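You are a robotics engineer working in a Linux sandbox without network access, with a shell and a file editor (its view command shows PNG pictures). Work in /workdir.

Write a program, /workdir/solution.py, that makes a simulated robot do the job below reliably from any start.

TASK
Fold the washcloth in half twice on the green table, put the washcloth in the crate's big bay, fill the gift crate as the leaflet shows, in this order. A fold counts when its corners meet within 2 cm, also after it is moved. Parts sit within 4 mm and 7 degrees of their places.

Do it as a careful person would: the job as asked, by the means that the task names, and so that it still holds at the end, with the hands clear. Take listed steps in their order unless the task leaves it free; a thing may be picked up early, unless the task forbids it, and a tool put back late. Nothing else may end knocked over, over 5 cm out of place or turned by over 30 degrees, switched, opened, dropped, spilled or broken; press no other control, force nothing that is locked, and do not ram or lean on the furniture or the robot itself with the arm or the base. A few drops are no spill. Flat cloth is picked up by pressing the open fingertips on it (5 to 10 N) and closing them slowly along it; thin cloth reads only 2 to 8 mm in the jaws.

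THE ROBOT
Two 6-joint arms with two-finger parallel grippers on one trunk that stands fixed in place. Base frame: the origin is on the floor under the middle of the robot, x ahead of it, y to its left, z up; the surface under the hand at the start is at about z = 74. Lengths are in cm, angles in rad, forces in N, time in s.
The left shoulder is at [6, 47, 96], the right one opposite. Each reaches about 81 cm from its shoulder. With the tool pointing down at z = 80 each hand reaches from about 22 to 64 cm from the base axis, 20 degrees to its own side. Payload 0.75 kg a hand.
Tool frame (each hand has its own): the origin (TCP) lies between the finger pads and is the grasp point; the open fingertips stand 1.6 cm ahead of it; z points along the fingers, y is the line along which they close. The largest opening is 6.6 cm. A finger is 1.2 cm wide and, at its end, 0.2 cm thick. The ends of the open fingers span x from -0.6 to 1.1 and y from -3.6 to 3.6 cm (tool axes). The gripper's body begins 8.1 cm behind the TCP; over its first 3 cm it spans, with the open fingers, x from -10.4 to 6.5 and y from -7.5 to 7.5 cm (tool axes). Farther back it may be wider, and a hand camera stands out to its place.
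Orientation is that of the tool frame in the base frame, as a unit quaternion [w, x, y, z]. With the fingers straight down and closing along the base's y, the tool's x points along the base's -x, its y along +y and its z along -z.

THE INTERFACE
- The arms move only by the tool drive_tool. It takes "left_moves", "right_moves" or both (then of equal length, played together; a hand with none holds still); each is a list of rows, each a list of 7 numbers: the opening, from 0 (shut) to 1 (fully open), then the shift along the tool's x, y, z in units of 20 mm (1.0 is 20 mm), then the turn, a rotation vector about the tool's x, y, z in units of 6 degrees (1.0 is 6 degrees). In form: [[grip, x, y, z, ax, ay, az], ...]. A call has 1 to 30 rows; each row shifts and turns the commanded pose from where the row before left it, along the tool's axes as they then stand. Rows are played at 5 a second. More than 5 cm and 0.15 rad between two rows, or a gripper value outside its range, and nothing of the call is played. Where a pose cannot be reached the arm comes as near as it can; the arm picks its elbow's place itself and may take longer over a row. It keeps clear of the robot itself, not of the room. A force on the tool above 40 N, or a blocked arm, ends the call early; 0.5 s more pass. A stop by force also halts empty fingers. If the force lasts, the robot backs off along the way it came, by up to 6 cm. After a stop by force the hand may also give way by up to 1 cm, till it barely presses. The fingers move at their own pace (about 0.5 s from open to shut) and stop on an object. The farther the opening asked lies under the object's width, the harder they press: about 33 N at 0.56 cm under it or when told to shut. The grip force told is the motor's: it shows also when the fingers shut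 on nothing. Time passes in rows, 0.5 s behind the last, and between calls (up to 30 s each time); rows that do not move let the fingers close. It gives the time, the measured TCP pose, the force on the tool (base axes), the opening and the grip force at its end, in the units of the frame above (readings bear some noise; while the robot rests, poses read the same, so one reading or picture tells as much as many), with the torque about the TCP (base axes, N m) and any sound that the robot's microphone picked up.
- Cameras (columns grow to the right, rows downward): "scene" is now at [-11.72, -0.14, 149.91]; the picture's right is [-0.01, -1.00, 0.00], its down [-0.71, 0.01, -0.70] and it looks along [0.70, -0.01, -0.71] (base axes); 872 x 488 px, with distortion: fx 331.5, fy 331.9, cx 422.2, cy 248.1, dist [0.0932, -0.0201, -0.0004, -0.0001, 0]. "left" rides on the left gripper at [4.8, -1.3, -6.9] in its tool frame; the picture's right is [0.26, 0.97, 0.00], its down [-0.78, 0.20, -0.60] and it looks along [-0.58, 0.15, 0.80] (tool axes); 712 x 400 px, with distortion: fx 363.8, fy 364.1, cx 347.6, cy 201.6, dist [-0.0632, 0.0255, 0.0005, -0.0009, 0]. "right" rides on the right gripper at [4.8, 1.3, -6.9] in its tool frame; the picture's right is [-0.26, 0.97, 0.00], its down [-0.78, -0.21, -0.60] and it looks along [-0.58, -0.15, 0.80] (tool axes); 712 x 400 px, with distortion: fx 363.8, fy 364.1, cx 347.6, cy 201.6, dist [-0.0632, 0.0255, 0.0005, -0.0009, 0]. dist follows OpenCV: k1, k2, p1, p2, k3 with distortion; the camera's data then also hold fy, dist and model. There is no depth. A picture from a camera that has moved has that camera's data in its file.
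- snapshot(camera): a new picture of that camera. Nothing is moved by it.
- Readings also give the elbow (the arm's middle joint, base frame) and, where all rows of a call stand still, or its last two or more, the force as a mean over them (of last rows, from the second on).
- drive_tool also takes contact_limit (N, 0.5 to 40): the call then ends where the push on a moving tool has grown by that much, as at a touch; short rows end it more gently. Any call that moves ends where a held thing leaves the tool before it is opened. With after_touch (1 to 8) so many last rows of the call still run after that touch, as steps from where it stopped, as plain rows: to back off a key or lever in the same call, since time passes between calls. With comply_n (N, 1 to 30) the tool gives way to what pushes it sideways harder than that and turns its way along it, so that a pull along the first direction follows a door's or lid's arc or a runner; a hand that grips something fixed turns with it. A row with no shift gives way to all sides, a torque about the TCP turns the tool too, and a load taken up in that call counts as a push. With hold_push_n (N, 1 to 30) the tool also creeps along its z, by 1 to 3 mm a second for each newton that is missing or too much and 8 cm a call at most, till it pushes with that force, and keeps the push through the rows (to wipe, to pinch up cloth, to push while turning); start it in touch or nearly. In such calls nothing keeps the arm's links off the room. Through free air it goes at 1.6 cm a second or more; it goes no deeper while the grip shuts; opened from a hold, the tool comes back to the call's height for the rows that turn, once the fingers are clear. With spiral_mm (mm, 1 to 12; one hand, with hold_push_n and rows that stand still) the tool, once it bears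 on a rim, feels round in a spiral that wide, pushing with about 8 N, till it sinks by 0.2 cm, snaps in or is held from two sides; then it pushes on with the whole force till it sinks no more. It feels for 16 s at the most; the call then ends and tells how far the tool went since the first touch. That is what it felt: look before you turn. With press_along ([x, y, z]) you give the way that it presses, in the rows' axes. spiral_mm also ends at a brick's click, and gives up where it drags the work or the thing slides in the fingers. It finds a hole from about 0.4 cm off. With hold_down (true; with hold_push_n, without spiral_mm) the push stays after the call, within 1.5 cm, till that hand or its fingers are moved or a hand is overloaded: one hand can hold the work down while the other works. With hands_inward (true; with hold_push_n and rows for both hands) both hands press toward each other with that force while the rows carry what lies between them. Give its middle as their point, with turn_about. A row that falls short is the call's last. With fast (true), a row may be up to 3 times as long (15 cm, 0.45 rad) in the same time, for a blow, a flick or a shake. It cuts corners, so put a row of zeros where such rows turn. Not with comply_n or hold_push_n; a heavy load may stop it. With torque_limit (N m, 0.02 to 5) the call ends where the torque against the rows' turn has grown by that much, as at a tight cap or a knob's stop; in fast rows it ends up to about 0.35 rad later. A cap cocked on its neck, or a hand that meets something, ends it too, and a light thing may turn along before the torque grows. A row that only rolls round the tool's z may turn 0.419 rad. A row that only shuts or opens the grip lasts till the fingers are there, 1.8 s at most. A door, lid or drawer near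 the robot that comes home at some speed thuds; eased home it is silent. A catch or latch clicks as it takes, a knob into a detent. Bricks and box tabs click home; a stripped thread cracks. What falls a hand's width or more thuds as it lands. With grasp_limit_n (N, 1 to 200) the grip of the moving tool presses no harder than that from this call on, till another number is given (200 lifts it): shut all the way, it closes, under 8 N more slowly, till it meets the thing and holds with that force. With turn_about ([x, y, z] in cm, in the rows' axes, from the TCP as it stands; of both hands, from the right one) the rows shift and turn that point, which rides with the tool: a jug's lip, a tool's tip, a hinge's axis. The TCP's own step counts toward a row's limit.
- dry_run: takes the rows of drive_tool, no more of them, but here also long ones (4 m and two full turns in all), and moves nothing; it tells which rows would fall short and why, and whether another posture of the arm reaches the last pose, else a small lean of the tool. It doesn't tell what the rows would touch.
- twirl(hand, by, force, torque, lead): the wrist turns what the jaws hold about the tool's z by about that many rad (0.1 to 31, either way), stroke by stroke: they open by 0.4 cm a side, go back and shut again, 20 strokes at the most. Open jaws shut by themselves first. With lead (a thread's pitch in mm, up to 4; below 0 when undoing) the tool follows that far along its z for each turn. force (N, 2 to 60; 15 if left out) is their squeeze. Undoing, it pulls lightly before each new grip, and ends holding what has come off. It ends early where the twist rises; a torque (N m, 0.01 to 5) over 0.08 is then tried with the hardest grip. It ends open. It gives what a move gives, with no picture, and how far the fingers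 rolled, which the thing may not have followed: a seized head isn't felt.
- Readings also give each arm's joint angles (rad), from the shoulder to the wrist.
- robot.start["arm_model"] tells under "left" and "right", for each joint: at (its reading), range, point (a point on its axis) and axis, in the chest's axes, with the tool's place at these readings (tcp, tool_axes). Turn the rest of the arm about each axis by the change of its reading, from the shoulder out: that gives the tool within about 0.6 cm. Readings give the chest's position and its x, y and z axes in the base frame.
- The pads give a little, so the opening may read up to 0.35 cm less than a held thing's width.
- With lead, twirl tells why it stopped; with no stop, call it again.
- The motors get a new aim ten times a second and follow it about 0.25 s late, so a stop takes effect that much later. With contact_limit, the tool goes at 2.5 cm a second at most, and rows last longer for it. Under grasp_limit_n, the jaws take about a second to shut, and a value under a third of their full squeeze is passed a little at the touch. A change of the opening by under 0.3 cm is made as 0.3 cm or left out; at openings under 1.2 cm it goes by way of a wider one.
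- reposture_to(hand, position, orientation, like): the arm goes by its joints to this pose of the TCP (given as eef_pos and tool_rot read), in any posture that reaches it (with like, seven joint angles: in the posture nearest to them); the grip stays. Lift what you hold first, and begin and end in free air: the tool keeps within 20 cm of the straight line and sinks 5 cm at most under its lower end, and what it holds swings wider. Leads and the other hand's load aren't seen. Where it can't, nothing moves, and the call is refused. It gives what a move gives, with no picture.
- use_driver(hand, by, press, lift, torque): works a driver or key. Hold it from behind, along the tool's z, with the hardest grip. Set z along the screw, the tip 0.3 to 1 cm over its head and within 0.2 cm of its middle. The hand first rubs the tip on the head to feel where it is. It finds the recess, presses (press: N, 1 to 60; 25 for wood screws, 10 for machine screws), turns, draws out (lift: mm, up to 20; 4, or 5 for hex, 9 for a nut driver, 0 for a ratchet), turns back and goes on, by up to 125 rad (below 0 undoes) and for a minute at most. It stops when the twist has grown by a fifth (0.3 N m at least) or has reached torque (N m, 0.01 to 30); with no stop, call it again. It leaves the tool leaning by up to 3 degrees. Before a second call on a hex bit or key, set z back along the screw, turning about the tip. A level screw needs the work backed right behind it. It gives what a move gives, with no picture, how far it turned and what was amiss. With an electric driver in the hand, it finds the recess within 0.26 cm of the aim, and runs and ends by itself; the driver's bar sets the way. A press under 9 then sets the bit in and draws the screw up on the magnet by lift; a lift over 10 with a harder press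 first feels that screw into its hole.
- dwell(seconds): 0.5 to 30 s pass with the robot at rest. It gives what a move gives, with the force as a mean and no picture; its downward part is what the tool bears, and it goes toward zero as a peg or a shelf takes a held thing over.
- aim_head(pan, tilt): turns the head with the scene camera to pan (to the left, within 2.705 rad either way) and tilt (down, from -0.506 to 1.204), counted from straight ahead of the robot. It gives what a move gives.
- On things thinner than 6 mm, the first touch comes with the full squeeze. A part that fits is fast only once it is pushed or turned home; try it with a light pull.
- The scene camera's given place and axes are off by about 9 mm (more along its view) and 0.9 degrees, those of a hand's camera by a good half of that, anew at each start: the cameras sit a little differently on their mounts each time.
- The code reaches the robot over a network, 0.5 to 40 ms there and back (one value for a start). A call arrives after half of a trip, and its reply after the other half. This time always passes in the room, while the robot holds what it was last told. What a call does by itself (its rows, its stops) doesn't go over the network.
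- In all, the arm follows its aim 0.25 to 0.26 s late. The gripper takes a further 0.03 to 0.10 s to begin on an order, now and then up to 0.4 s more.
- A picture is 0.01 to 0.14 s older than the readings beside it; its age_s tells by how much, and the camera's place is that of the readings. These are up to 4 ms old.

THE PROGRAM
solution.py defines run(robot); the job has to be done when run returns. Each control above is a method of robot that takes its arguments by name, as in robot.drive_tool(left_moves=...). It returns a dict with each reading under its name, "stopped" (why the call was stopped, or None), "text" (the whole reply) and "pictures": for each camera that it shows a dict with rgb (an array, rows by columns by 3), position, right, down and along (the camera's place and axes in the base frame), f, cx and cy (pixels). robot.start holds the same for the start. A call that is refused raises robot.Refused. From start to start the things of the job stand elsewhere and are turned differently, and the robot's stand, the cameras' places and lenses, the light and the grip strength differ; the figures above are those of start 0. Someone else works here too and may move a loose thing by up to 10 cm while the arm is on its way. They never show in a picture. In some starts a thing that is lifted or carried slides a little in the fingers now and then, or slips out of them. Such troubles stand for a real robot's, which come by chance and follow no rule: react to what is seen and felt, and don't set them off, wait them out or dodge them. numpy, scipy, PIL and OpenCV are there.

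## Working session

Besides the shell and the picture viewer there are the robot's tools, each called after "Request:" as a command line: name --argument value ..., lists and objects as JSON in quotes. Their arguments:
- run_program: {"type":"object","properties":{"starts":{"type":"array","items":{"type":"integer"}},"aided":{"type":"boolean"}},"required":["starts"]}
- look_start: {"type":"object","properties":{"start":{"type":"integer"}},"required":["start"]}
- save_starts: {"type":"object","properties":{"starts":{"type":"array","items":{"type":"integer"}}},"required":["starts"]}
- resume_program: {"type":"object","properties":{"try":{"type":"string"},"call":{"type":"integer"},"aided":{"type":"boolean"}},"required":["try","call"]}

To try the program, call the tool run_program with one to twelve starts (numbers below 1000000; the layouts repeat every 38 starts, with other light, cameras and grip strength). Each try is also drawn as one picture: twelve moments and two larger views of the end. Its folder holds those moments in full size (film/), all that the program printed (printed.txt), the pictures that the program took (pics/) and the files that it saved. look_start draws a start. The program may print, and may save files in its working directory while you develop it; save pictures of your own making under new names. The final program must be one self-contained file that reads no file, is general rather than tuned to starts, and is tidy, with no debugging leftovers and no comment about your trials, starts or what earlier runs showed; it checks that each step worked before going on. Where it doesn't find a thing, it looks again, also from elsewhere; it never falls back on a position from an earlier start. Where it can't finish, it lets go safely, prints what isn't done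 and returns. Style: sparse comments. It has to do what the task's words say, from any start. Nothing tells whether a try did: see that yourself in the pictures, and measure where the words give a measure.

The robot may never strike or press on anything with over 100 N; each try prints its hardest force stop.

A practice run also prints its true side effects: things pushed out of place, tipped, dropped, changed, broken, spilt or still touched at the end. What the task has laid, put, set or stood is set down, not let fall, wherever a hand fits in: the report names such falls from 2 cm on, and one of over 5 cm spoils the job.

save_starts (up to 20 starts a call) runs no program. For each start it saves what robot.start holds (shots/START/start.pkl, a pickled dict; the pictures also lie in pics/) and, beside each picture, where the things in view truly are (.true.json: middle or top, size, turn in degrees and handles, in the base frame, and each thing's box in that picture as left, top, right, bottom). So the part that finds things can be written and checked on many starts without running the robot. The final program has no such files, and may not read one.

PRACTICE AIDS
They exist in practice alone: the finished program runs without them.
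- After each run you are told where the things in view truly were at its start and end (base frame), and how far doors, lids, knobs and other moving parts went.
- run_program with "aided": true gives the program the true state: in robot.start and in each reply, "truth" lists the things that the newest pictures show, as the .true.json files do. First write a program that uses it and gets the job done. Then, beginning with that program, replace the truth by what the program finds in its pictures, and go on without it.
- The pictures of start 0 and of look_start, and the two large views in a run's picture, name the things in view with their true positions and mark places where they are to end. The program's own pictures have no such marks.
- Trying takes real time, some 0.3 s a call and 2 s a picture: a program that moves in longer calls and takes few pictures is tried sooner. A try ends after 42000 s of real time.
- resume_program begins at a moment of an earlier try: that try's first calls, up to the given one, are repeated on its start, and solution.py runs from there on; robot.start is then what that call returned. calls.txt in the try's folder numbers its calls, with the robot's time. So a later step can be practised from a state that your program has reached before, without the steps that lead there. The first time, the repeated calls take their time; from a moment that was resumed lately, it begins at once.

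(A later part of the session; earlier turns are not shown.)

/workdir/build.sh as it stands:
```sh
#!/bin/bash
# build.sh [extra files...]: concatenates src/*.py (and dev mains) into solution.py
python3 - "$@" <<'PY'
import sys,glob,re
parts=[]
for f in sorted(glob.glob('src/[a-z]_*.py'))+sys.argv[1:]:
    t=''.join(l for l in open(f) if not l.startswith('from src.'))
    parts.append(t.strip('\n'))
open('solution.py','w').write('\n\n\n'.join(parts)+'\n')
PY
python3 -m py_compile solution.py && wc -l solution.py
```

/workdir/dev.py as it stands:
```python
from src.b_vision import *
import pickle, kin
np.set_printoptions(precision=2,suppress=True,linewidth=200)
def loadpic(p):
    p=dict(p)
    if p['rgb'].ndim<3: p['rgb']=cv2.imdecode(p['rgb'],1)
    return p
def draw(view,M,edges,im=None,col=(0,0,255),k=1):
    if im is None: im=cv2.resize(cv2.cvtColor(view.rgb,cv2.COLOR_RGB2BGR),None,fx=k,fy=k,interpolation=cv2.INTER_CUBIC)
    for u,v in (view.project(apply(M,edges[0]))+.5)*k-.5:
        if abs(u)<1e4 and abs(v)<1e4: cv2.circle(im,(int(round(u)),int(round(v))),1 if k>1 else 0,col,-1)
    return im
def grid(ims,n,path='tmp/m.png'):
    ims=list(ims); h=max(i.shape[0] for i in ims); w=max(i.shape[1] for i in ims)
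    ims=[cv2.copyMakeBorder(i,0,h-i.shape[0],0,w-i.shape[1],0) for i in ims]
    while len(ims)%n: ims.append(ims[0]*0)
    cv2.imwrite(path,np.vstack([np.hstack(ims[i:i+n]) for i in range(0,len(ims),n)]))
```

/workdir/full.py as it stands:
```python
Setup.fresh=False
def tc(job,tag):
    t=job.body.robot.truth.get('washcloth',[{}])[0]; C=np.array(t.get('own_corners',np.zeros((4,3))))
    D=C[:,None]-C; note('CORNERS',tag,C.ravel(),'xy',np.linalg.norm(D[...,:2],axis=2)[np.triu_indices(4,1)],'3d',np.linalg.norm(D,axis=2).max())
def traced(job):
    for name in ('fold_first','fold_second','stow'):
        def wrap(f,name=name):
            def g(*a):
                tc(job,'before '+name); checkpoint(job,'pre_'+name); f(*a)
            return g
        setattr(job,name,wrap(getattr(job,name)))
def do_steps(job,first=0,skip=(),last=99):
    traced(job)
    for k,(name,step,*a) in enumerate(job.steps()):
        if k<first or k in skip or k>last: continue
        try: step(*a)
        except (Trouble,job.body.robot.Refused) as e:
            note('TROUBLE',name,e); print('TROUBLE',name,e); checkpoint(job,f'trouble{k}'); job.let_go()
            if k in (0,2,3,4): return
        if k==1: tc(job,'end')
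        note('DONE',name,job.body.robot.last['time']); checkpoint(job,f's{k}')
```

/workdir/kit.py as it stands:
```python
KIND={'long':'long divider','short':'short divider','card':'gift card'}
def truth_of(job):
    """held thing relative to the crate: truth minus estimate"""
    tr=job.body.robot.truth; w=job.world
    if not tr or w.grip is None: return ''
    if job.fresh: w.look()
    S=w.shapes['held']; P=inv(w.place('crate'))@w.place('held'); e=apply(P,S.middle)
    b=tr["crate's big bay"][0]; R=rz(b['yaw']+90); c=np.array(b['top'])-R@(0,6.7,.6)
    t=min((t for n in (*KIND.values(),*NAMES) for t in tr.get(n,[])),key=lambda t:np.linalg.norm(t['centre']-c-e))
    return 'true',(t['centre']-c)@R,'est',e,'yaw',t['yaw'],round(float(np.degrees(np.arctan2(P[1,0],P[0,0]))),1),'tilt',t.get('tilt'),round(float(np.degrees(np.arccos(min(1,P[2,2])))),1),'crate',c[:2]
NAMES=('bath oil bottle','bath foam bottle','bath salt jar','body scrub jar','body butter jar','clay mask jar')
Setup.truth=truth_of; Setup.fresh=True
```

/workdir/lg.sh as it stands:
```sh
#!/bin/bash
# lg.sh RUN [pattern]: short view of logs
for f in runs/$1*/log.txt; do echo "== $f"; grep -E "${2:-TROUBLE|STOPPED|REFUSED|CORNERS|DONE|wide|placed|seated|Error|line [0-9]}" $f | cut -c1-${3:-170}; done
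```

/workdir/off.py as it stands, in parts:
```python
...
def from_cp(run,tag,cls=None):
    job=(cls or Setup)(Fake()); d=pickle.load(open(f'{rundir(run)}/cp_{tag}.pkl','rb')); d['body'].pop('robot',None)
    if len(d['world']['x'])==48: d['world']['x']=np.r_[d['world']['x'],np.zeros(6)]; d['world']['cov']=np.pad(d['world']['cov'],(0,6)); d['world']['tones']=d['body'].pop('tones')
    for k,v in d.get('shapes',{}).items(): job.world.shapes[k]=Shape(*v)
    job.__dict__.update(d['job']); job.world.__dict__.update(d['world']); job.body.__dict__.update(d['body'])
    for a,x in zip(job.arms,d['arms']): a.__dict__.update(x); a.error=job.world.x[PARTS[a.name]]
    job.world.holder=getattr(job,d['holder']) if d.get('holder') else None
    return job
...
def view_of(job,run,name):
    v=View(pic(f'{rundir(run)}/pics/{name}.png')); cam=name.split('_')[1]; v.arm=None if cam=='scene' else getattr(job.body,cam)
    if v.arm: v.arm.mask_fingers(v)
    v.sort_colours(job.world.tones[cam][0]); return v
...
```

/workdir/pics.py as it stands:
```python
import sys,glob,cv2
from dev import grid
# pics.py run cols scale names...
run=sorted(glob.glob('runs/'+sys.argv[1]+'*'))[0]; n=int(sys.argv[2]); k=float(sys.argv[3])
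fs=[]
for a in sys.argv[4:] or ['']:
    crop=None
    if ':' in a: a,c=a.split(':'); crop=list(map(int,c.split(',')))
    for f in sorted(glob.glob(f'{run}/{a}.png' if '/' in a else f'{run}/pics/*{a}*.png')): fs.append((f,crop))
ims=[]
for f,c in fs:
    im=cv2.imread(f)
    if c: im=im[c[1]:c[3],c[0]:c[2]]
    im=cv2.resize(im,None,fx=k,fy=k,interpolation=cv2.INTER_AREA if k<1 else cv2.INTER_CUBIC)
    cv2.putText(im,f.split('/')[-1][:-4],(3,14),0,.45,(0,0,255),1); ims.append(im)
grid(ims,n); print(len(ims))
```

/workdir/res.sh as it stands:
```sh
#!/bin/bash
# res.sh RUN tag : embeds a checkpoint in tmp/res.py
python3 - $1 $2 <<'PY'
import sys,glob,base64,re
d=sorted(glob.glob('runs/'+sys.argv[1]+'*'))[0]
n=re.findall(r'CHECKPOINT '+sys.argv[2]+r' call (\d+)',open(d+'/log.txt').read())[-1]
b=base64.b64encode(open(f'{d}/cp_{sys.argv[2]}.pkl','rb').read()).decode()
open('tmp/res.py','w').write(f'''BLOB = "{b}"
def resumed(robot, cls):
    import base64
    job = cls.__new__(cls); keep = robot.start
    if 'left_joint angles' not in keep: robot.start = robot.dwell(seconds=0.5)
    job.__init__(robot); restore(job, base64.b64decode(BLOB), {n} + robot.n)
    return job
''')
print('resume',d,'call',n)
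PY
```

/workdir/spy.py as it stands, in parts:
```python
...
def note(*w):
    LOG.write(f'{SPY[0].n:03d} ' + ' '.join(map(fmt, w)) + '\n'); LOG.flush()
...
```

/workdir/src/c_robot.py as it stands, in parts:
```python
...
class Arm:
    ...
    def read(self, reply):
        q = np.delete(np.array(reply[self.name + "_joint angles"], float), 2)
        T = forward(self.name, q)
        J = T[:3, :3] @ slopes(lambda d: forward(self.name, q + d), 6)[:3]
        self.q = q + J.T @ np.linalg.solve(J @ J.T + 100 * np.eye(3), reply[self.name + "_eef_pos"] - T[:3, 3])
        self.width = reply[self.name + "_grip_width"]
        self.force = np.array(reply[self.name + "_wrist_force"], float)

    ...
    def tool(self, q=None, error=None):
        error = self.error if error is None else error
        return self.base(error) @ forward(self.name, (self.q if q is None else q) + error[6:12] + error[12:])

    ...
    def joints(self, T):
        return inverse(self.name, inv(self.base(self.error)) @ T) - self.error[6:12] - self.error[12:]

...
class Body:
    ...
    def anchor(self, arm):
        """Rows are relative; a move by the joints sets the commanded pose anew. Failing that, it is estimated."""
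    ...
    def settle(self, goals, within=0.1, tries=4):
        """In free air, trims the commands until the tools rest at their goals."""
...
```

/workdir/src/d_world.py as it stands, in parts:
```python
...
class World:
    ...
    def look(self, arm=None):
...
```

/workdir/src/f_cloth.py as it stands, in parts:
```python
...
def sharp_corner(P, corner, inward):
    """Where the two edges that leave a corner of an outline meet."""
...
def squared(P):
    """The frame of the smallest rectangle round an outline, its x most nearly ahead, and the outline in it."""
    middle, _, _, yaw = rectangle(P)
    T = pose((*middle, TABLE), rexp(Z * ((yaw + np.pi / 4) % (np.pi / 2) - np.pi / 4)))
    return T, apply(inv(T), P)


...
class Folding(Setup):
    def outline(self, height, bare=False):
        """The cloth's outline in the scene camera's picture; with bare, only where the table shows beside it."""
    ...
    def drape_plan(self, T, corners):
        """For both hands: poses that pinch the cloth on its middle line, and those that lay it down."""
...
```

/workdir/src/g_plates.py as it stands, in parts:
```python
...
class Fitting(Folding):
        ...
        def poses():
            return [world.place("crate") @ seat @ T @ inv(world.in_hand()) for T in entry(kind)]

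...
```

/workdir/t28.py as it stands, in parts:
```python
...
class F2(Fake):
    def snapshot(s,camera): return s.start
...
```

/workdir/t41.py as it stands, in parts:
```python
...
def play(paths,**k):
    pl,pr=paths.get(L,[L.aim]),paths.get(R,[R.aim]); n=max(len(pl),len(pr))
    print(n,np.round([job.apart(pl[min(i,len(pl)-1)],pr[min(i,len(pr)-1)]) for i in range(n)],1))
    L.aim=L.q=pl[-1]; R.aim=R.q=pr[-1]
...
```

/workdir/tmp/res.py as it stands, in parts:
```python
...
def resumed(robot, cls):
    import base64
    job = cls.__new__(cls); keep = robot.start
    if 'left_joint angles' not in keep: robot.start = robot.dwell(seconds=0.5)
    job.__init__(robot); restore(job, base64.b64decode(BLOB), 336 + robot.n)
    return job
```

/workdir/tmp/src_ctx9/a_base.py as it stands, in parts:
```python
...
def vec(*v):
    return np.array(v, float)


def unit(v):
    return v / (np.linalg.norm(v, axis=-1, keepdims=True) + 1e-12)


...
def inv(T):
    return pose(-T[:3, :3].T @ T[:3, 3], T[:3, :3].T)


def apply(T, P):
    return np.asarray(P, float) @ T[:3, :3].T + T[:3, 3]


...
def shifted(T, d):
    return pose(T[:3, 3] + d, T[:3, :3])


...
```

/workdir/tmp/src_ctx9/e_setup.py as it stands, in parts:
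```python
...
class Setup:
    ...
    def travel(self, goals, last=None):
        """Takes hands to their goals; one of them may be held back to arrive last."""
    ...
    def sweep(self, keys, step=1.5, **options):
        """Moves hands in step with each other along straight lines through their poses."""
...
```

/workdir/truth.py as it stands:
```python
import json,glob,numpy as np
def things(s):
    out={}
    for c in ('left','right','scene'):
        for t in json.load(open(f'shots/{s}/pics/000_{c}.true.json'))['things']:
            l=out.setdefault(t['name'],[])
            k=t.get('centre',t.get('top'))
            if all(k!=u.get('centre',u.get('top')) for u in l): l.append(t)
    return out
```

```bash
cd /workdir && cat src/d_world.py | sed -n 1,140p; cat t43.py t44.py cl.py
```

```text
from src.c_robot import *


# Where things are

def boxes_at(T, boxes):
    """Boxes that were moved and turned by quarters."""
    corners = [apply(T, np.reshape(box[:6], (3, 2)).T.astype(float)) for box in boxes]
    return [(*np.c_[P.min(0), P.max(0)].ravel(), box[6]) for P, box in zip(corners, boxes)]


CRATE = [(-10.2, 10.2, -17.1, 17.1, 0, 0.6, "wood"), (-9.6, 9.6, -3.7, -3.1, 0.6, 5.2, "wood"),
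         (-10.2, -9.6, -17.1, 17.1, 0, 5.2, "wood"), (9.6, 10.2, -17.1, 17.1, 0, 5.2, "wood"),
         (-9.6, 9.6, -17.1, -16.5, 0, 5.2, "wood"), (-9.6, 9.6, 16.5, 17.1, 0, 5.2, "wood")]
RACK = [(-10.4, 10.4, -5.6, 5.6, 0, 1.4, "rack")]
PLATES = {
    "long": [(-9.5, 9.5, -0.15, 0.15, 0, 2.1, "purple")]
    + [(a, b, -0.15, 0.15, 2.1, 4.2, "purple") for a, b in ((-9.5, -3.45), (-3.05, 3.05), (3.45, 9.5))],
    "short": [(-6.3, 6.3, -0.15, 0.15, 2.2, 4.2, "purple")]
    + [(a, b, -0.15, 0.15, 0, 2.2, "purple") for a, b in ((-6.3, -0.18), (0.18, 6.3))],
    "card": [(-2.5, 2.5, -0.1, 0.1, 0, 5.6, "card")]}
SLOTS = (("long", pose((0, 4.5, 0.4))), ("short", pose((-3.2, 0, 0.4))), ("short", pose((-3.2, -4.5, 0.4))),
         ("card", pose((7.25, -2.2, 0.4))))


def rack_shape(slots):
    return Shape(RACK + [box for kind, T in slots for box in boxes_at(T, PLATES[kind])])


JARS = {paint: Shape(tubes=[(2.5, 0, 7.05, paint), (1.28, 7.05, 9.76, paint)], step=0.3) for paint in ("orange", "blue")}
JARS |= {paint: Shape(tubes=[(2.6, 0, top, paint)], step=0.3)
         for paint, top in (("pink", 7.4), ("green", 7.4), ("white", 6.4), ("black", 6.4))}
LEAFLET = Shape([(0, 1, -21, 21, 0, 28.2, "card")], step=5)
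PLAY = np.radians((0.06, 0.1, 0.1, 0.3, 0.3, 0.3))
PARTS = {"scene": slice(0, 6), "crate": slice(6, 9), "rack": slice(9, 12), "left": slice(12, 30),
         "right": slice(30, 48), "held": slice(48, 54)}


def on_plane(view, camera, uv, z):
    d = view.rays(uv) @ camera[:3, :3].T
    return camera[:3, 3] + d * ((z - camera[2, 3]) / np.minimum(d[..., 2:], -0.05))


def blobs(mask, least=30):
    """Outlines of a mask's patches, the largest first."""
    found = cv2.findContours(mask.astype(np.uint8), cv2.RETR_EXTERNAL, cv2.CHAIN_APPROX_NONE)[0]
    return [c[:, 0].astype(float) for c in sorted(found, key=cv2.contourArea, reverse=True) if cv2.contourArea(c) > least]


def rectangle(P):
    """Middle, length, width and the long side's angle of the smallest rectangle round points."""
    middle, (a, b), angle = cv2.minAreaRect(P[:, :2].astype(np.float32))
    return vec(*middle), max(a, b), min(a, b), np.radians(angle + 90 * (b > a))


def locate_jar(view, camera, paint, spots):
    """The spot on which a jar's colour best fills its outline without spilling over, and the score."""
    tubes = JARS[paint].tubes
    spots = spots[view.shows(camera, spots + Z * (tubes[-1][2] - 0.3), paint) > 0.5]
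    if not len(spots):
        return None, 0.0
    ahead = unit((spots - camera[:3, 3]) * (1, 1, 0))
    frames = np.stack([ahead, np.cross(Z, ahead), np.broadcast_to(Z, ahead.shape)], 1)
    turn = np.linspace(0, 2 * np.pi, 8, endpoint=False)
    inside = [(0.75 * r * np.cos(a), 0.75 * r * np.sin(a), z) for r, _, top, _ in tubes for a in turn
              for z in (top - 0.1, top - 1.2)]
    r, _, top, _ = tubes[-1]
    outside = [((r + 0.9) * np.cos(a), (r + 0.9) * np.sin(a), top + 0.2) for a in np.linspace(-1, 1, 5)]
    outside += [(0, s * (tubes[0][0] + 0.8), tubes[0][2] - d) for s in (-1, 1) for d in (0, 1, 2)]
    foot = [(0, s * 1.6, z) for s in (-1, 0, 1) for z in (0.8, 2, 3.2)]
    def share(P, *paints):
        return view.shows(camera, spots[:, None] + np.array(P) @ frames, *paints).mean(1)

    score = share(inside, paint) - share(outside, paint) - 0.5 * share(foot, "table") + 0.2 * share(outside, "table")
    return spots[score.argmax()], score.max()


def table_spots(x0, x1, y0, y1, step):
    return np.stack(np.meshgrid(np.arange(x0, x1, step), np.arange(y0, y1, step), [TABLE]), -1).reshape(-1, 3)


class World:
    """A Kalman filter over the crate, the rack, a held thing and the errors of the scene camera and both arms."""

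    def __init__(self, body):
        self.body = body
        arm = np.r_[0.4, 0.4, 0.4, np.radians((0.45, 0.45, 0.45, 0.8, 1, 1, 1.5, 1.5, 2.5)), PLAY]
        self.x = np.zeros(54)
        self.cov = np.diag(np.r_[0.6, 0.6, 1.0, [0.01] * 3, np.zeros(6), arm, arm, np.zeros(6)] ** 2)
        for arm in body.arms:
            arm.error = self.x[PARTS[arm.name]]
        self.shapes = {"crate": Shape(CRATE), "rack": rack_shape(SLOTS)}
        self.found, self.jars, self.packed, self.leaflet = set(), {}, {}, None
        self.front = self.right_end = self.holder = self.grip = None
        self.tones = {}

    def look(self, arm=None):
        name = arm.name if arm else "scene"
        view = View(self.body.robot.snapshot(camera=name)["pictures"][name])
        view.arm = arm
        for other in self.body.arms:
            if other is arm:
                arm.mask_fingers(view)
            else:
                other.mask_arm(view, self.camera(view))
        tone, share = view.table_tone()
        if share > self.tones.get(name, (0, -1))[1]:
            self.tones[name] = tone, share
        view.sort_colours(self.tones[name][0])
        return view

    def hold(self, arm, shape, grip, doubt):
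        """From now on a shape rides with a hand, at about the pose grip in its frame; with no hand it stands there."""
        self.drop()
        self.holder, self.grip, self.shapes["held"] = arm, grip, shape
        self.reset("held", 0, doubt)
        if arm:
            arm.load = apply(grip, shape.hull[::1 + len(shape.hull) // 120])

    def drop(self):
        if self.holder:
            self.holder.load = np.zeros((0, 3))
        self.holder = self.grip = None

    def in_hand(self, x=None):
        return self.grip @ twist((self.x if x is None else x)[PARTS["held"]])

    def solids(self, *without):
        """Everything known to stand on the table, as shapes and their poses."""
        things = {name: (self.shapes[name], self.place(name)) for name in self.found}
        things |= {paint: (JARS[paint], pose(p)) for paint, p in self.jars.items()}
        things |= {paint: (JARS[paint], self.place("crate") @ pose(p)) for paint, p in self.packed.items()}
        if self.leaflet is not None:
            things["leaflet"] = LEAFLET, self.leaflet
        return [thing for name, thing in things.items() if name not in without]

    def clearance(self, P, radius=0.0, without=(), floor=True):
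        """How near points come to things; up to 3 cm is told."""
        radius = np.broadcast_to(radius, len(P))
        least = min(3.0, (P[:, 2] - radius).min() - TABLE) if floor else 3.0
from off import *
# t43.py run cp pics... : top views with a grid
run,tag=sys.argv[1:3]; job=from_cp(run,tag,Job); w=job.world; ims=[]
for n in sys.argv[3:]:
    v=view_of(job,run,n+'_scene'); k=12
    xs=np.arange(60,20,-1/k); ys=np.arange(28,-16,-1/k); P=np.stack(np.meshgrid(xs,ys,[74.4],indexing='ij'),-1)[:,:,0]
    im=v.sample(v.project(apply(inv(w.camera(v)),P)))[...,::-1]; im=np.clip((im-im.mean())*1.6+150,0,255).astype(np.uint8).copy()
    for x in range(25,60,5): cv2.putText(im,str(x),(0,int((60-x)*k)),0,.4,(0,0,255)); cv2.line(im,(20,(60-x)*k),(28,(60-x)*k),(0,0,255))
    for y in range(-15,28,5): cv2.putText(im,str(y),(int((28-y)*k),12),0,.4,(0,0,255)); cv2.line(im,((28-y)*k,14),((28-y)*k,22),(0,0,255))
    ims.append(im)
cv2.imwrite('tmp/m.png',np.hstack(ims))
import glob,re,numpy as np
np.set_printoptions(precision=1,suppress=True)
for f in sorted(glob.glob('runs/*/log.txt')):
    t=open(f).read(); m=re.search(r'CORNERS before fold_second \[([^\]]*)\]',t)
    if not m: continue
    C=np.array(m[1].split(),float).reshape(4,3)[:,:2]; C0=re.search(r'CORNERS before fold_first \[([^\]]*)\]',t)
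    if C0:
        C0=np.array(C0[1].split(),float).reshape(4,3)[:,:2]; d=C0-C0.mean(0)
        o=[np.argmax(d@k) for k in ((-1,1),(-1,-1),(1,-1),(1,1))]; C=C[o]
    y=(C[0]+C[3]-C[1]-C[2]); y/=np.linalg.norm(y); R=np.array([(y[1],-y[0]),y])
    p=re.search(r'pinch \w+ (.*)',t)
    ends=[re.search(r'CORNERS %s .*xy \[([^\]]*)\]'%k,t) for k in ('before stow','end')]
    print(f[5:16],'top-bottom left',R@(C[3]-C[0]),'right',R@(C[2]-C[1]),p and p[1],[e and max(map(float,e[1].split())) for e in ends])
import glob,cv2,numpy as np,sys
from dev import grid
fs=sorted(glob.glob(f'/workdir/runs/{sys.argv[1]}*/pics/*scene.png')); y0=int(sys.argv[3]) if len(sys.argv)>3 else 0
ims=[]
for f in fs[-int(sys.argv[2]):]:
    im=cv2.imread(f)[230:350,420+y0:570+y0]; im=cv2.resize(im,None,fx=2.2,fy=2.2,interpolation=cv2.INTER_CUBIC); cv2.putText(im,f.split('/')[-1][:3],(3,14),0,.45,(0,0,255),1); ims.append(im)
grid(ims,4)
```

```bash
cd /workdir && ./lg.sh 053_start90 . 200 | head -30; sed -n 18,40p runs/053_start90/calls.txt | cut -c1-150; ls runs/053_start90/pics | head -40; python3 t44.py
```

```text
== runs/053_start90/log.txt
007 observe crate None 0.99 2.89 [-0.53  0.7   0.63 -0.01 -0.01  0.01]
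007 observe rack None 0.90 1.38 [-0.25 -0.03 -0.3  -0.   -0.    0.01]
007 jar orange [ 58. -39.  74.] 1.14
007 fit [ 57.86 -38.92  73.97] 0.92
007 jar blue [ 58.5 -47.5  74. ] 1.07
007 fit [ 58.54 -47.47  73.98] 0.98
007 jar pink [ 64. -14.  74.] 1.09
007 fit [ 64.1  -13.84  73.99] 0.89
007 jar green [ 61.5 -23.5  74. ] 1.13
007 fit [ 61.65 -23.7   74.  ] 0.85
007 jar white [ 53.  -21.5  74. ] 1.14
007 fit [ 52.92 -21.09  73.97] 1.00
007 jar black [ 70.5 -46.5  74. ] 0.92
007 fit [ 70.76 -46.68  74.  ] 0.85
009 wide 0.30 0.73 0.92 (0.74 0.73)
009 observe rack left 0.73 0.92 [-0.22 -0.13 -0.13 -0.01 -0.    0.05]
010 observe crate right 0.99 2.03 [ 1.26 -0.34  0.1  -0.02 -0.03  0.02]
012 wide 0.30 0.75 0.22 (0.76 0.77)
012 observe rack left 0.75 0.22 [-0.04  0.01  0.03  0.    0.    0.  ]
013 observe crate right 1.00 4.18 [ 0.28 -0.03 -0.03 -0.   -0.   -0.01]
015 wide 0.30 0.63 0.14 (0.62 0.27)
015 wide 1 0.63 0.14 (0.62 0.20)
015 observe rack left 0.63 0.14 [ 0.07  0.02 -0.01  0.   -0.   -0.  ]
016 observe crate right 1.00 2.51 [-0.12  0.12 -0.15  0.    0.    0.  ]
019 observe crate left 0.97 1.68 [ 0.38  0.23 -0.28  0.01 -0.01 -0.  ]
019 DONE finding things 27.40
019 CHECKPOINT s0 call 19
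021 observe crate None 0.98 0.08 [ 0.01  0.01  0.02 -0.   -0.    0.  ]
021 observe rack None 0.91 0.38 [ 0.01  0.02 -0.08 -0.   -0.   -0.  ]
18 27.4 s drive_tool
19 27.4 s snapshot
20 33.5 s drive_tool
21 33.5 s snapshot
22 34.5 s snapshot
23 44.5 s drive_tool
24 45.3 s drive_tool
25 46.0 s drive_tool
26 46.8 s drive_tool
27 47.5 s drive_tool
28 47.5 s snapshot
29 49.1 s drive_tool
30 50.5 s drive_tool
31 54.0 s drive_tool
32 55.1 s drive_tool
33 55.9 s reposture_to
34 56.6 s reposture_to
35 59.5 s drive_tool
36 63.8 s drive_tool
37 65.9 s drive_tool
38 70.3 s drive_tool
39 70.3 s snapshot
40 70.7 s snapshot
000_left.json
000_left.png
000_right.json
000_right.png
000_scene.json
000_scene.png
004_left.json
004_left.png
005_right.json
005_right.png
008_scene.json
008_scene.png
010_left.json
010_left.png
011_right.json
011_right.png
014_left.json
014_left.png
015_right.json
015_right.png
018_left.json
018_left.png
019_right.json
019_right.png
023_left.json
023_left.png
026_scene.json
026_scene.png
027_scene.json
027_scene.png
034_scene.json
034_scene.png
048_scene.json
048_scene.png
049_scene.json
049_scene.png
051_left.json
051_left.png
060_scene.json
060_scene.png
037_start1/ top-bottom left [0.5 1.3] right [0.9 1.2] (([-0.82  0.63 -0.05] 0.46) ([-0.53 -0.43 -0.13] 0.44)) [1.77, 2.86]
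042_start26 top-bottom left [0.7 1.1] right [0.8 1.3] (([-0.68  0.79 -0.17] 0.36) ([-0.53 -0.31  0.11] 0.40)) [1.66, 3.69]
043_start9/ top-bottom left [0.6 1.1] right [0.7 1.1] (([-0.46  0.95  0.08] 0.58) ([-1.25 -0.68  0.26] 0.41)) [1.94, 0.92]
050_start54 top-bottom left [6.7 1.1] right [2.9 0.9] (([-0.79  1.12  0.01] 0.40) ([-0.7  -0.73 -0.08] 0.52)) [6.73, 5.52]
050_start55 top-bottom left [0.9 1. ] right [1.1 1. ] (([-0.43  0.67 -0.17] 0.40) ([-0.63 -0.5   0.11] 0.37)) [1.49, 0.92]
053_start90 top-bottom left [0.6 2.3] right [4.1 2.5] (([-0.63  0.91 -0.11] 0.40) ([-0.73 -0.34  0.07] 0.40)) [None, 32.11]
053_start92 top-bottom left [0.7 1. ] right [0.6 1.2] (([-0.75  0.85  0.08] 0.57) ([-0.93 -0.33  0.11] 0.51)) [2.02, 1.58]
```

```bash
cd /workdir && cat t42.py off.py; ./lg.sh 053_start90 "CORNERS|cloth|pinch|lifted" 250; ls runs; ls runs/*/cp_pre_fold_first.pkl
```

```text
from off import *
job=from_cp('053_start90','pre_fold_first',Job); w=job.world
v=view_of(job,'053_start90','027_scene'); job.world.look=lambda: v
T,Q=squared(job.outline(0.3)); Q=Q[:,:2]
corners = np.array([sharp_corner(Q, Q[np.argmax(Q @ d)], -unit(vec(*d))) for d in ((-1, 1), (-1, -1), (1, -1), (1, 1))])
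print(apply(T,np.c_[corners,np.zeros(4)]))
plan=job.drape_plan(T,corners); L,R=job.arms
for a in job.arms:
    print(a.name)
    for U in [plan[a][0][0],plan[a][0][-1],*plan[a][1]]: print(apply(U,1.6*Z),U[:3,2],a.joints(U),round(job.room(a,a.joints(U),1,(),False),1))
print(w.jars,w.x[6:12])
"""offline helpers: a job from a checkpoint or from the truth, pictures from run folders"""
import glob,json,pickle,importlib,sys
import numpy as np,cv2
from truth import things
M=importlib.import_module('src.'+sorted(glob.glob('src/[a-z]_*.py'))[-1][4:-3]); globals().update({k:v for k,v in vars(M).items() if k[0]!='_'})
np.set_printoptions(precision=2,suppress=True,linewidth=200)
class Fake:
    Refused=Exception
    def __init__(s,n=0): s.start=pickle.load(open(f'shots/{n}/start.pkl','rb'))
def rundir(run): return sorted(glob.glob(f'runs/{run}*'))[0]
def from_cp(run,tag,cls=None):
    job=(cls or Setup)(Fake()); d=pickle.load(open(f'{rundir(run)}/cp_{tag}.pkl','rb')); d['body'].pop('robot',None)
    if len(d['world']['x'])==48: d['world']['x']=np.r_[d['world']['x'],np.zeros(6)]; d['world']['cov']=np.pad(d['world']['cov'],(0,6)); d['world']['tones']=d['body'].pop('tones')
    for k,v in d.get('shapes',{}).items(): job.world.shapes[k]=Shape(*v)
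    job.__dict__.update(d['job']); job.world.__dict__.update(d['world']); job.body.__dict__.update(d['body'])
    for a,x in zip(job.arms,d['arms']): a.__dict__.update(x); a.error=job.world.x[PARTS[a.name]]
    job.world.holder=getattr(job,d['holder']) if d.get('holder') else None
    return job
def pic(path):
    p=json.load(open(path[:-4]+'.json')); p['rgb']=cv2.imread(path)[...,::-1]; return p
def view_of(job,run,name):
    v=View(pic(f'{rundir(run)}/pics/{name}.png')); cam=name.split('_')[1]; v.arm=None if cam=='scene' else getattr(job.body,cam)
    if v.arm: v.arm.mask_fingers(v)
    v.sort_colours(job.world.tones[cam][0]); return v
NAMES={'orange':'bath oil bottle','blue':'bath foam bottle','pink':'bath salt jar','green':'body scrub jar','white':'body butter jar','black':'clay mask jar'}
def mid(t): return np.array(t.get('centre',t.get('top')))
def from_truth(s,cls=None):
    job=(cls or Setup)(Fake(s)); t=things(s); w=job.world
    yaw=lambda n: np.radians([v for k,v in t[n][0].items() if 'yaw' in k or 'turn' in k][0])
    w.x[PARTS['crate']]=*(mid(t["crate's big bay"][0])[:2]-(0,6.7)),0
    if 'divider rack' not in t: t['divider rack']=[dict(t['long divider'][0])]; r=t['divider rack'][0]; r['centre']=mid(r)-rz(r['yaw'])@vec(0,4.5,0)
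    w.x[PARTS['rack']]=*mid(t['divider rack'][0])[:2],yaw('divider rack'); w.found={'crate','rack'}
    w.jars={k:vec(*mid(t[n][0])[:2],74) for k,n in NAMES.items() if n in t}
    if 'gift leaflet' in t:
        R=rexp(Z*(yaw('gift leaflet')+np.pi/2)); w.leaflet=pose(vec(*mid(t['gift leaflet'][0])[:2],74)-R@vec(9.7,0,0),R@ry(20))
    for a in job.arms: a.aim=a.q=a.joints(pose((36,45*a.side,101),DOWN))
    return job,t
== runs/053_start90/log.txt
022 cloth [40.71  6.96] [30.58 29.68]
022 CORNERS before fold_first [26.1 22.  74.3 25.3 -7.4 74.3 54.6 -7.9 74.4 55.9 21.  74.3] xy [29.41 41.31 29.82 29.3  41.75 28.93] 3d 41.75
031 pinch None (([-0.63  0.91 -0.11] 0.40) ([-0.73 -0.34  0.07] 0.40))
034 lifted None (0.40 0.36)
040 cloth [40.99  5.85] [16.4  32.13]
040 CORNERS before fold_second [45.1 20.  74.3 46.4 -9.7 74.4 50.2 -6.8 74.4 45.5 22.4 74.4] xy [29.73 27.28  2.43  4.78 32.11 29.58] 3d 32.11
040 TROUBLE the washcloth there is no room for the second fold
040 CORNERS end [45.1 20.  74.3 46.4 -9.7 74.4 50.2 -6.8 74.4 45.5 22.4 74.4] xy [29.73 27.28  2.43  4.78 32.11 29.58] 3d 32.11
040 DONE the washcloth 70.30
156 lifted 4.72 (true [19.3 -7.8  9.2] est [19.24 -7.94  9.22] yaw 176.00 -36.10 tilt 1 0.70 crate [ 38.7 -30.9])
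205 lifted 4.57 (true [ 20.2 -16.4   9.5] est [ 20.   -16.53   9.45] yaw 171.00 -0.40 tilt 1 1.00 crate [ 38.7 -30.9])
227 lifted 5.11 (true [25.9 17.1  8.1] est [26.1  16.86  8.08] yaw -126.00 29.40 tilt 1 0.70 crate [ 38.7 -30.9])
252 lifted 5.08 (true [23.4  7.1  8.4] est [23.57  6.94  7.79] yaw 149.00 22.70 tilt 0 0.50 crate [ 38.7 -30.9])
277 lifted 5.04 (true [14.4  9.8  7.8] est [14.57  9.68  7.77] yaw -75.00 29.20 tilt 1 0.80 crate [ 38.7 -30.9])
301 lifted 5.11 (true [ 32.7 -15.4   7.4] est [ 32.7  -15.6    7.42] yaw -25.00 0.40 tilt 1 0.60 crate [ 38.7 -30.9])
002_start1
004_start0
005_start17
006_start0
007_start0
007_start2
007_start5
008_start0
008_start5
009_start35
010_start35
011_start35
012_start5
013_start5
014_start5
015_start5
016_start5
017_start5
018_start5
019_start5
020_start5
021_start5
022_start5
023_start5
024_start5
025_start5
026_start5
027_start5
028_start5
029_start5
030_start5
031_start0
032_start0
033_start0
034_start0
035_start0
036_start0
037_start1
038_start1
039_start1
040_start1
041_start1
042_start26
043_start9
044_start26
045_start26
046_start1
047_start1
048_start1
049_start26
050_start54
050_start55
051_start55
052_start55
053_start90
053_start92
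runs/031_start0/cp_pre_fold_first.pkl
runs/037_start1/cp_pre_fold_first.pkl
runs/042_start26/cp_pre_fold_first.pkl
runs/043_start9/cp_pre_fold_first.pkl
runs/050_start54/cp_pre_fold_first.pkl
runs/050_start55/cp_pre_fold_first.pkl
runs/053_start90/cp_pre_fold_first.pkl
runs/053_start92/cp_pre_fold_first.pkl
```

```bash
cd /workdir && python3 pics.py 053_start90 2 1.6 027_scene:280,130,620,380 034_scene:280,130,620,380
```

```text
2
```

View /workdir/tmp/m.png

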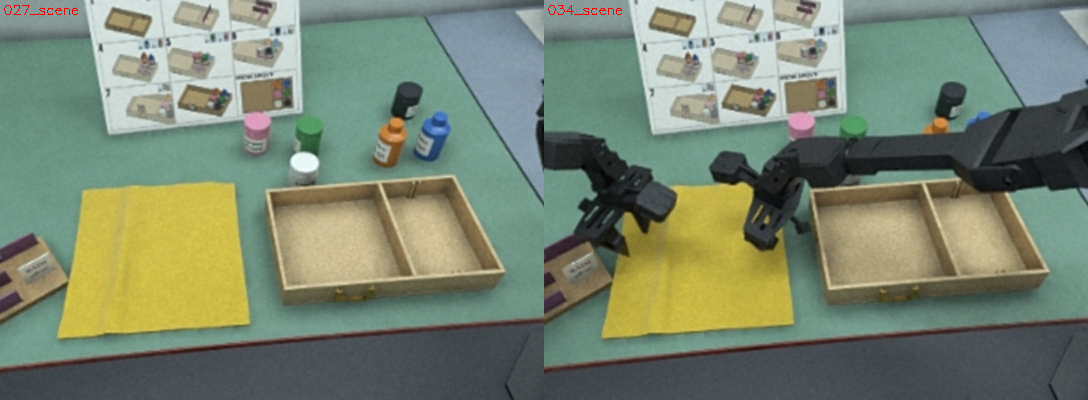

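```bash
cd /workdir && cat > t45.py <<'E'
from off import *
import re
for d in sorted(glob.glob('runs/*/cp_pre_fold_first.pkl'))[1:]:
    run=d.split('/')[1]; t=open(f'runs/{run}/log.txt').read()
    C=np.array(re.search(r'CORNERS before fold_first \[([^\]]*)\]',t)[1].split(),float).reshape(4,3)
    dd=C[:,:2]-C[:,:2].mean(0); C=C[[np.argmax(dd@k) for k in ((-1,1),(-1,-1),(1,-1),(1,1))]]
    job=from_cp(run,'pre_fold_first',Job)
    sc=sorted(glob.glob(f'runs/{run}/pics/*scene.png'))
    name=sc[3].split('/')[-1][:-4]
    v=view_of(job,run,name); job.world.look=lambda: v
    T,Q=squared(job.outline(0.3)); Q=Q[:,:2]
    corners = np.array([sharp_corner(Q, Q[np.argmax(Q @ d)], -unit(vec(*d))) for d in ((-1, 1), (-1, -1), (1, -1), (1, 1))])
    plan=job.drape_plan(T,corners)
    Ct=apply(inv(T),C)[:,:2]
    print(run,name,'corner err',(corners-Ct).ravel().round(1),'len',(Ct[3]-Ct[0])[0].round(1),(Ct[2]-Ct[1])[0].round(1))
    for a,(i,j) in zip(job.arms,((0,3),(1,2))):
        U=plan[a][0][0]; p=apply(inv(T),apply(U,1.6*Z)); m=(Ct[i]+Ct[j])/2
        print('   ',a.name,'pinch-mid',(p[:2]-m).round(2),'lean',np.degrees(np.arccos(-U[2,2])).round(),'at',U[:2,3].round(),'q',a.joints(U).round(2))
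E
python3 t45.py
```

```text
037_start1 026_scene corner err [-0.3  0.2 -0.4  0.  -0.3 -0.1 -0.2 -0. ] len 29.8 29.3
    left pinch-mid [-0.33 -3.44] lean 9.0 at [42. 17.] q [ 0.63  0.69  1.59  0.23  0.83 -1.6 ]
    right pinch-mid [-0.47  3.48] lean 9.0 at [41. -6.] q [ 0.83  0.82  1.33  0.06  0.83 -0.29]
042_start26 027_scene corner err [ 0.   0.1  0.1 -0.1  0.2  0.   0.2 -0. ] len 29.8 29.2
    left pinch-mid [ 0.01 -3.46] lean 9.0 at [45.  6.] q [ 0.74  0.99  0.98  0.21  1.16 -1.44]
    right pinch-mid [0.04 3.45] lean 5.0 at [ 44. -17.] q [ 0.65  0.69  1.59  0.08  0.76 -0.45]
043_start9 027_scene corner err [-0.2 -0.2 -0.3 -0.3 -0.1 -0.3 -0.1 -0.2] len 29.8 29.2
    left pinch-mid [-0.23 -3.7 ] lean 9.0 at [52. 15.] q [ 0.56  0.96  1.04  0.14  1.11 -1.52]
    right pinch-mid [-0.29  3.21] lean 13.0 at [52. -7.] q [ 0.67  1.01  0.95  0.16  0.95 -0.46]
050_start54 027_scene corner err [-0.6 -0.3 -0.7 -0.4 -0.6 -0.5 -0.4 -0.6] len 29.8 29.2
    left pinch-mid [-0.6  -3.96] lean 9.0 at [50. 12.] q [ 0.64  0.99  1.    0.1   1.1  -1.58]
    right pinch-mid [-0.75  3.04] lean 9.0 at [ 49. -11.] q [ 0.7   0.92  1.13  0.03  0.9  -0.41]
050_start55 027_scene corner err [-0.4  0.6 -0.2  0.5 -0.2  0.8 -0.3  0.8] len 29.8 29.3
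    left pinch-mid [-0.46 -2.8 ] lean 9.0 at [40. 16.] q [ 0.67  0.68  1.63  0.24  0.8  -1.51]
    right pinch-mid [-0.28  5.15] lean 9.0 at [40. -6.] q [ 0.86  0.77  1.42  0.09  0.77 -0.28]
053_start90 027_scene corner err [-0.1  0.2 -0.2 -0.  -0.1  0.   0.1  0. ] len 29.8 29.3
    left pinch-mid [-0.11 -4.38] lean 9.0 at [41. 17.] q [ 0.63  0.67  1.64  0.22  0.82 -1.56]
    right pinch-mid [-0.23  3.5 ] lean 13.0 at [40. -4.] q [ 0.9   0.79  1.4   0.02  0.71 -0.18]
053_start92 027_scene corner err [-0.5  0.2 -0.5 -0.1 -0.4  0.2 -0.4  0.2] len 29.8 29.2
    left pinch-mid [-0.52 -3.32] lean 9.0 at [50. 13.] q [ 0.63  0.99  1.    0.1   1.1  -1.58]
    right pinch-mid [-0.52  3.55] lean 9.0 at [ 49. -10.] q [ 0.7   0.92  1.14  0.03  0.91 -0.42]
```

```bash
cd /workdir && cat > m30.py <<'E'
def tips(job,tag):
    out=[]
    for a in job.arms:
        P=apply(a.tool(),[(0.3,s*a.width/2,1.6) for s in (-1,1)]); P=P[np.argsort(P[:,0])]
        out+=[a.name,P[0],P[1],'dz',P[1,2]-P[0,2],'w',a.width,'F',a.force]
    note('TIPS',tag,*out)
def cs(job,tag):
    job.world.look()
    C=np.array(job.body.robot.truth['washcloth'][0]['own_corners'])
    if not hasattr(job,'order'):
        d=C[:,:2]-C[:,:2].mean(0); job.order=[np.argmax(d@k) for k in ((-1,1),(-1,-1),(1,-1),(1,1))]; job.C0=C[job.order]
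    note('CS',tag,(C[job.order]-job.C0).ravel().round(1))
@guarded
def run(robot):
    job=resumed(robot,Job); body=job.body
    outline=job.outline(0.3); cs(job,'flat')
    T,Q=squared(outline); Q=Q[:,:2]
    corners=np.array([sharp_corner(Q,Q[np.argmax(Q@d)],-unit(vec(*d))) for d in ((-1,1),(-1,-1),(1,-1),(1,1))])
    plan=job.drape_plan(T,corners); poses={a:plan[a][0] for a in plan}
    for trial in range(4):
        above={arm: shifted(T[0],3.2*Z) for arm,T in poses.items()}
        for arm in poses: arm.opening=5.0
        job.travel(above); body.settle(above,0.2); tips(job,'above')
        job.sweep({arm:T[:1] for arm,T in poses.items()},0.8); tips(job,'down')
        body.play({arm:[arm.aim]*4 for arm in poses},hold_push_n=9); tips(job,'pressed'); cs(job,'pressed')
        body.play({arm:[arm.joints(U) for U in T[1:]+T[-1:]] for arm,T in poses.items()},{arm:[*np.linspace(5,0,11)[1:],0] for arm in poses},hold_push_n=9)
        tips(job,'shut'); cs(job,'shut')
        if trial==0 or trial==2:
            job.sweep({arm:[shifted(T[-1],3.5*Z)] for arm,T in poses.items()},1.2); 
            for arm in poses: body.anchor(arm)
            tips(job,'lifted'); cs(job,'lifted')
            job.sweep({arm:T[-1:] for arm,T in poses.items()},0.8)
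            body.play({arm:[arm.aim]*2 for arm in poses},hold_push_n=4); cs(job,'lowered')
        body.play({arm:[arm.joints(U) for U in T[::-1]] for arm,T in poses.items()},{arm:np.linspace(0.5,5.5,11) for arm in poses},hold_push_n=4)
        tips(job,'opened')
        job.sweep({arm:[shifted(T[0],3.5*Z)] for arm,T in poses.items()},1.2)
        for arm in poses: body.anchor(arm)
        cs(job,'opened')
E
./res.sh 053_start90 pre_fold_first; ./build.sh spy.py tmp/res.py kit.py full.py m30.py
```

```text
resume runs/053_start90 call 22
2128 solution.py
```

Request:
resume_program --try "runs/053_start90" --call 22 --aided true

```text
start 90: the program ran to its end; ended at 118 s after 71 calls; force stops 0; side effects: none; picture: runs/054_start90/film.png
truly, at the start (base frame, cm): washcloth middle [40.6, 7.0, 74.4], its own corners [[26.1, 22.0, 74.3], [25.3, -7.4, 74.3], [54.6, -7.9, 74.4], [55.9, 21.0, 74.3]], 100% lying open; green table top [65.5, -3.0, 74.0], turned -90.0 degrees; crate's big bay top [38.3, -23.3, 74.6], turned -90.0 degrees; long divider middle [38.8, 35.3, 76.5], turned -59.0 degrees; short divider middle [33.3, 35.7, 76.5], turned -59.0 degrees; short divider middle [29.4, 33.4, 76.5], turned -59.0 degrees; gift card middle [36.8, 25.7, 77.2], turned -59.0 degrees; bath oil bottle middle [58.4, -38.6, 78.9], turned 176.0 degrees; bath foam bottle middle [59.2, -47.2, 78.9], turned 171.0 degrees; bath salt jar middle [64.5, -13.5, 77.7], turned -125.0 degrees; body scrub jar middle [62.3, -23.5, 77.7], turned 150.0 degrees; body butter jar middle [53.4, -20.9, 77.2], turned -75.0 degrees; clay mask jar middle [71.8, -46.3, 77.2], turned -25.0 degrees; divider rack middle [35.0, 33.0, 74.7], turned -59.0 degrees; lane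 divider middle [61.0, -80.5, 76.9], turned -90.0 degrees; lane divider middle [61.0, -85.5, 76.9], turned -90.0 degrees
truly, at the end (base frame, cm): washcloth middle [41.3, 7.0, 74.3], its own corners [[26.5, 20.1, 74.3], [28.1, -9.0, 74.3], [55.6, -6.3, 74.4], [54.9, 23.0, 74.3]], 95% lying open; green table top [65.5, -3.0, 74.0], turned -90.0 degrees; crate's big bay top [38.3, -23.3, 74.6], turned -90.0 degrees; long divider middle [38.8, 35.3, 76.5], turned -59.0 degrees; short divider middle [33.3, 35.7, 76.5], turned -59.0 degrees; short divider middle [29.4, 33.4, 76.5], turned -59.0 degrees; gift card middle [36.8, 25.7, 77.2], turned -59.0 degrees; bath oil bottle middle [58.4, -38.6, 78.9], turned 176.0 degrees; bath foam bottle middle [59.2, -47.2, 78.9], turned 171.0 degrees; bath salt jar middle [64.5, -13.5, 77.7], turned -125.0 degrees; body scrub jar middle [62.3, -23.5, 77.7], turned 150.0 degrees; body butter jar middle [53.4, -20.9, 77.2], turned -75.0 degrees; clay mask jar middle [71.8, -46.3, 77.2], turned -25.0 degrees; divider rack middle [35.0, 33.0, 74.7], turned -59.0 degrees; gift crate middle [38.0, -30.0, 76.6], turned -90.0 degrees; gift leaflet middle [82.0, -3.3, 87.3], turned -87.0 degrees
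```

```bash
cd /workdir; ./lg.sh 054 . 260
```

```text
== runs/054_start90/log.txt
024 CS flat [0. 0. 0. 0. 0. 0. 0. 0. 0. 0. 0. 0.]
029 TIPS above left [38.89 18.65 77.49] [43.22 16.15 77.47] dz -0.01 w 5.00 F [-0.1 -0.9 -1.3] right [37.61 -3.01 77.47] [41.96 -5.48 77.49] dz 0.03 w 5.00 F [ 3.7  5.7 -2.1]
030 TIPS down left [38.98 18.69 74.55] [43.32 16.22 74.54] dz -0.01 w 5.00 F [0.9 0.7 6. ] right [37.59 -2.94 74.58] [41.92 -5.43 74.6 ] dz 0.02 w 5.00 F [0.4 0.6 2.4]
031 TIPS pressed left [39.03 18.65 74.48] [43.38 16.17 74.49] dz 0.01 w 5.00 F [-3.4  3.  12.9] right [37.81 -2.65 74.39] [42.15 -5.13 74.42] dz 0.03 w 5.00 F [-3.4 -4.  11. ]
032 CS pressed [ 0.2  0.2  0.   0.4 -0.1  0.  -0.1 -0.1  0.   0.   0.   0. ]
033 TIPS shut left [41.63 16.97 74.5 ] [41.99 16.96 74.51] dz 0.01 w 0.36 F [0.7 0.5 9.1] right [40.03 -3.34 74.36] [40.43 -3.35 74.37] dz 0.01 w 0.40 F [-3.4 -3.  10.2]
034 CS shut [ 2.8 -0.7  0.   3.1 -0.8  0.  -1.7  0.2  0.  -1.7  0.8  0. ]
037 TIPS lifted left [40.84 17.29 76.54] [41.2  17.27 76.54] dz 0.00 w 0.36 F [ 0.2  0.3 -2.1] right [39.94 -3.81 76.98] [40.34 -3.82 76.98] dz 0.00 w 0.40 F [ 1.4  1.3 -1.9]
038 CS lifted [ 2.3 -0.9  0.   2.9 -1.1  0.  -1.9  0.4  0.  -2.   1.1  0. ]
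041 CS lowered [ 2.  -0.9  0.   2.1 -1.   0.  -1.7  0.4  0.  -1.9  1.   0. ]
042 TIPS opened left [38.64 18.21 74.48] [43.38 15.55 74.56] dz 0.09 w 5.44 F [-1.6 -0.4  6.9] right [37.91 -2.15 74.38] [42.62 -4.8  74.44] dz 0.06 w 5.40 F [3.7 4.4 5.1]
046 CS opened [ 0.6 -1.   0.   1.  -0.9  0.  -0.4  0.2  0.  -0.6  0.7  0. ]
049 TIPS above left [38.8  18.54 77.55] [43.13 16.04 77.57] dz 0.02 w 5.00 F [ 0.3 -0.4 -1.7] right [37.49 -3.11 77.6 ] [41.82 -5.6  77.6 ] dz 0.00 w 5.00 F [-0.6 -0.2 -3.1]
050 TIPS down left [38.84 18.53 74.54] [43.19 16.07 74.57] dz 0.03 w 5.00 F [-1.1  0.7  4.2] right [37.6  -2.94 74.64] [41.94 -5.42 74.63] dz -0.00 w 5.00 F [ 0.8 -0.7  2. ]
051 TIPS pressed left [38.95 18.44 74.45] [43.3  15.99 74.5 ] dz 0.06 w 5.00 F [-3.6  3.5 14.1] right [37.87 -2.65 74.4 ] [42.21 -5.14 74.41] dz 0.01 w 5.00 F [-3.4 -4.9 10.2]
052 CS pressed [ 0.6 -1.   0.   1.1 -1.   0.  -0.4  0.2  0.  -0.6  0.7  0. ]
053 TIPS shut left [41.43 16.85 74.49] [41.9  16.84 74.5 ] dz 0.01 w 0.47 F [ 0.3  1.  11.1] right [40.16 -3.29 74.41] [40.66 -3.31 74.42] dz 0.01 w 0.50 F [-1.5 -2.5 10.4]
054 CS shut [ 2.4 -1.2  0.   3.8 -1.4  0.  -1.3  0.4  0.  -1.6  1.   0. ]
055 TIPS opened left [38.66 18.28 74.49] [43.4  15.61 74.59] dz 0.10 w 5.44 F [-2.7  1.1  6.8] right [38.06 -2.03 74.39] [42.87 -4.73 74.43] dz 0.04 w 5.51 F [4.2 4.7 4.7]
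059 CS opened [ 0.3 -1.4  0.   1.9 -1.2  0.   0.4  0.5  0.  -0.8  1.1  0. ]
063 TIPS above left [38.79 18.66 77.46] [43.18 16.18 77.47] dz 0.01 w 5.04 F [-1.6  0.7  1.2] right [37.4  -3.16 77.57] [41.74 -5.63 77.56] dz -0.01 w 5.00 F [1.1 1.8 1.8]
064 TIPS down left [38.83 18.78 74.52] [43.12 16.36 74.53] dz 0.01 w 4.93 F [-3.   1.6  8.2] right [37.35 -3.24 74.53] [41.69 -5.71 74.52] dz -0.01 w 5.00 F [-1.4 -1.5  2.7]
065 TIPS pressed left [38.87 18.76 74.47] [43.21 16.32 74.5 ] dz 0.03 w 4.97 F [-3.2  3.5 12.4] right [37.62 -2.92 74.38] [41.97 -5.39 74.37] dz -0.00 w 5.00 F [-4.1 -5.1 10.8]
066 CS pressed [ 0.3 -1.4  0.   2.1 -1.2  0.   0.4  0.5  0.  -0.8  1.1  0. ]
067 TIPS shut left [41.32 17.12 74.46] [41.72 17.11 74.47] dz 0.01 w 0.40 F [ 0.5  0.6 10. ] right [39.96 -3.64 74.36] [40.36 -3.65 74.36] dz 0.00 w 0.40 F [-4.2 -3.7 11.1]
068 CS shut [ 2.2 -1.6  0.   4.3 -1.6  0.  -0.5  0.7  0.  -1.3  1.4  0. ]
071 TIPS lifted left [40.62 17.42 76.45] [41.02 17.41 76.44] dz -0.00 w 0.40 F [ 0.   0.7 -2.8] right [39.88 -4.23 76.87] [40.28 -4.24 76.87] dz -0.00 w 0.40 F [-0.6 -0.8 -2.1]
072 CS lifted [ 1.7 -1.7  0.   4.  -1.8  0.  -0.3  1.1  0.  -2.2  1.8  0. ]
075 CS lowered [ 1.6 -1.7  0.   3.8 -1.8  0.  -0.2  1.1  0.  -2.1  1.8  0. ]
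076 TIPS opened left [38.61 18.49 74.54] [43.36 15.83 74.59] dz 0.06 w 5.44 F [-3.   2.   3.6] right [38.05 -2.24 74.38] [42.75 -4.89 74.43] dz 0.05 w 5.40 F [3.7 3.  7.4]
080 CS opened [ 0.4 -1.7  0.   2.4 -1.5  0.   0.8  1.   0.  -0.8  1.6  0. ]
083 TIPS above left [38.62 18.63 77.5 ] [42.92 16.14 77.47] dz -0.03 w 4.97 F [-1.9  2.1  0.5] right [37.6  -3.26 77.59] [41.9  -5.74 77.58] dz -0.02 w 4.97 F [-3.5 -3.9  1.1]
084 TIPS down left [38.58 18.71 74.49] [42.89 16.23 74.48] dz -0.02 w 4.97 F [-1.5  1.8  6.3] right [37.89 -3.   74.72] [42.18 -5.51 74.71] dz -0.01 w 4.97 F [0.4 0.6 1.6]
085 TIPS pressed left [38.65 18.66 74.44] [42.96 16.18 74.43] dz -0.01 w 4.97 F [-3.6  3.1 11.1] right [38.05 -2.84 74.36] [42.34 -5.34 74.37] dz 0.00 w 4.97 F [-3.8 -5.  12.1]
086 CS pressed [ 0.4 -1.7  0.   2.5 -1.5  0.   0.8  1.   0.  -0.8  1.6  0. ]
087 TIPS shut left [41.29 17.05 74.44] [41.69 17.04 74.45] dz 0.01 w 0.40 F [ 3.  -1.2 10.9] right [40.26 -3.52 74.36] [40.66 -3.53 74.37] dz 0.00 w 0.40 F [-2.7 -1.6 11.2]
088 CS shut [ 2.5 -1.6  0.   4.3 -1.7  0.  -0.3  1.5  0.  -2.2  2.1  0. ]
089 TIPS opened left [38.52 18.56 74.48] [43.3  15.83 74.49] dz 0.01 w 5.51 F [-2.4  0.9  7.2] right [38.43 -2.14 74.37] [43.13 -4.81 74.4 ] dz 0.03 w 5.40 F [3.7 4.6 5.6]
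093 CS opened [ 0.4 -1.9  0.   2.8 -1.6  0.   1.   1.6  0.  -1.   2.   0. ]
```

```bash
cd /workdir
cat > solution.py <<'E'
def run(robot):
    for c in ('scene','left','right'):
        r=robot.snapshot(camera=c)
        t=r['truth']; t=t['things'] if isinstance(t,dict) else t
        if c=='scene': print([x.get('own_corners') for x in t if x['name']=='washcloth'])
    r=robot.dwell(seconds=0.5); print(r['left_eef_pos'],r['right_eef_pos'],r['left_grip_width'],r['right_grip_width'])
E
```

```text
(no output)
```

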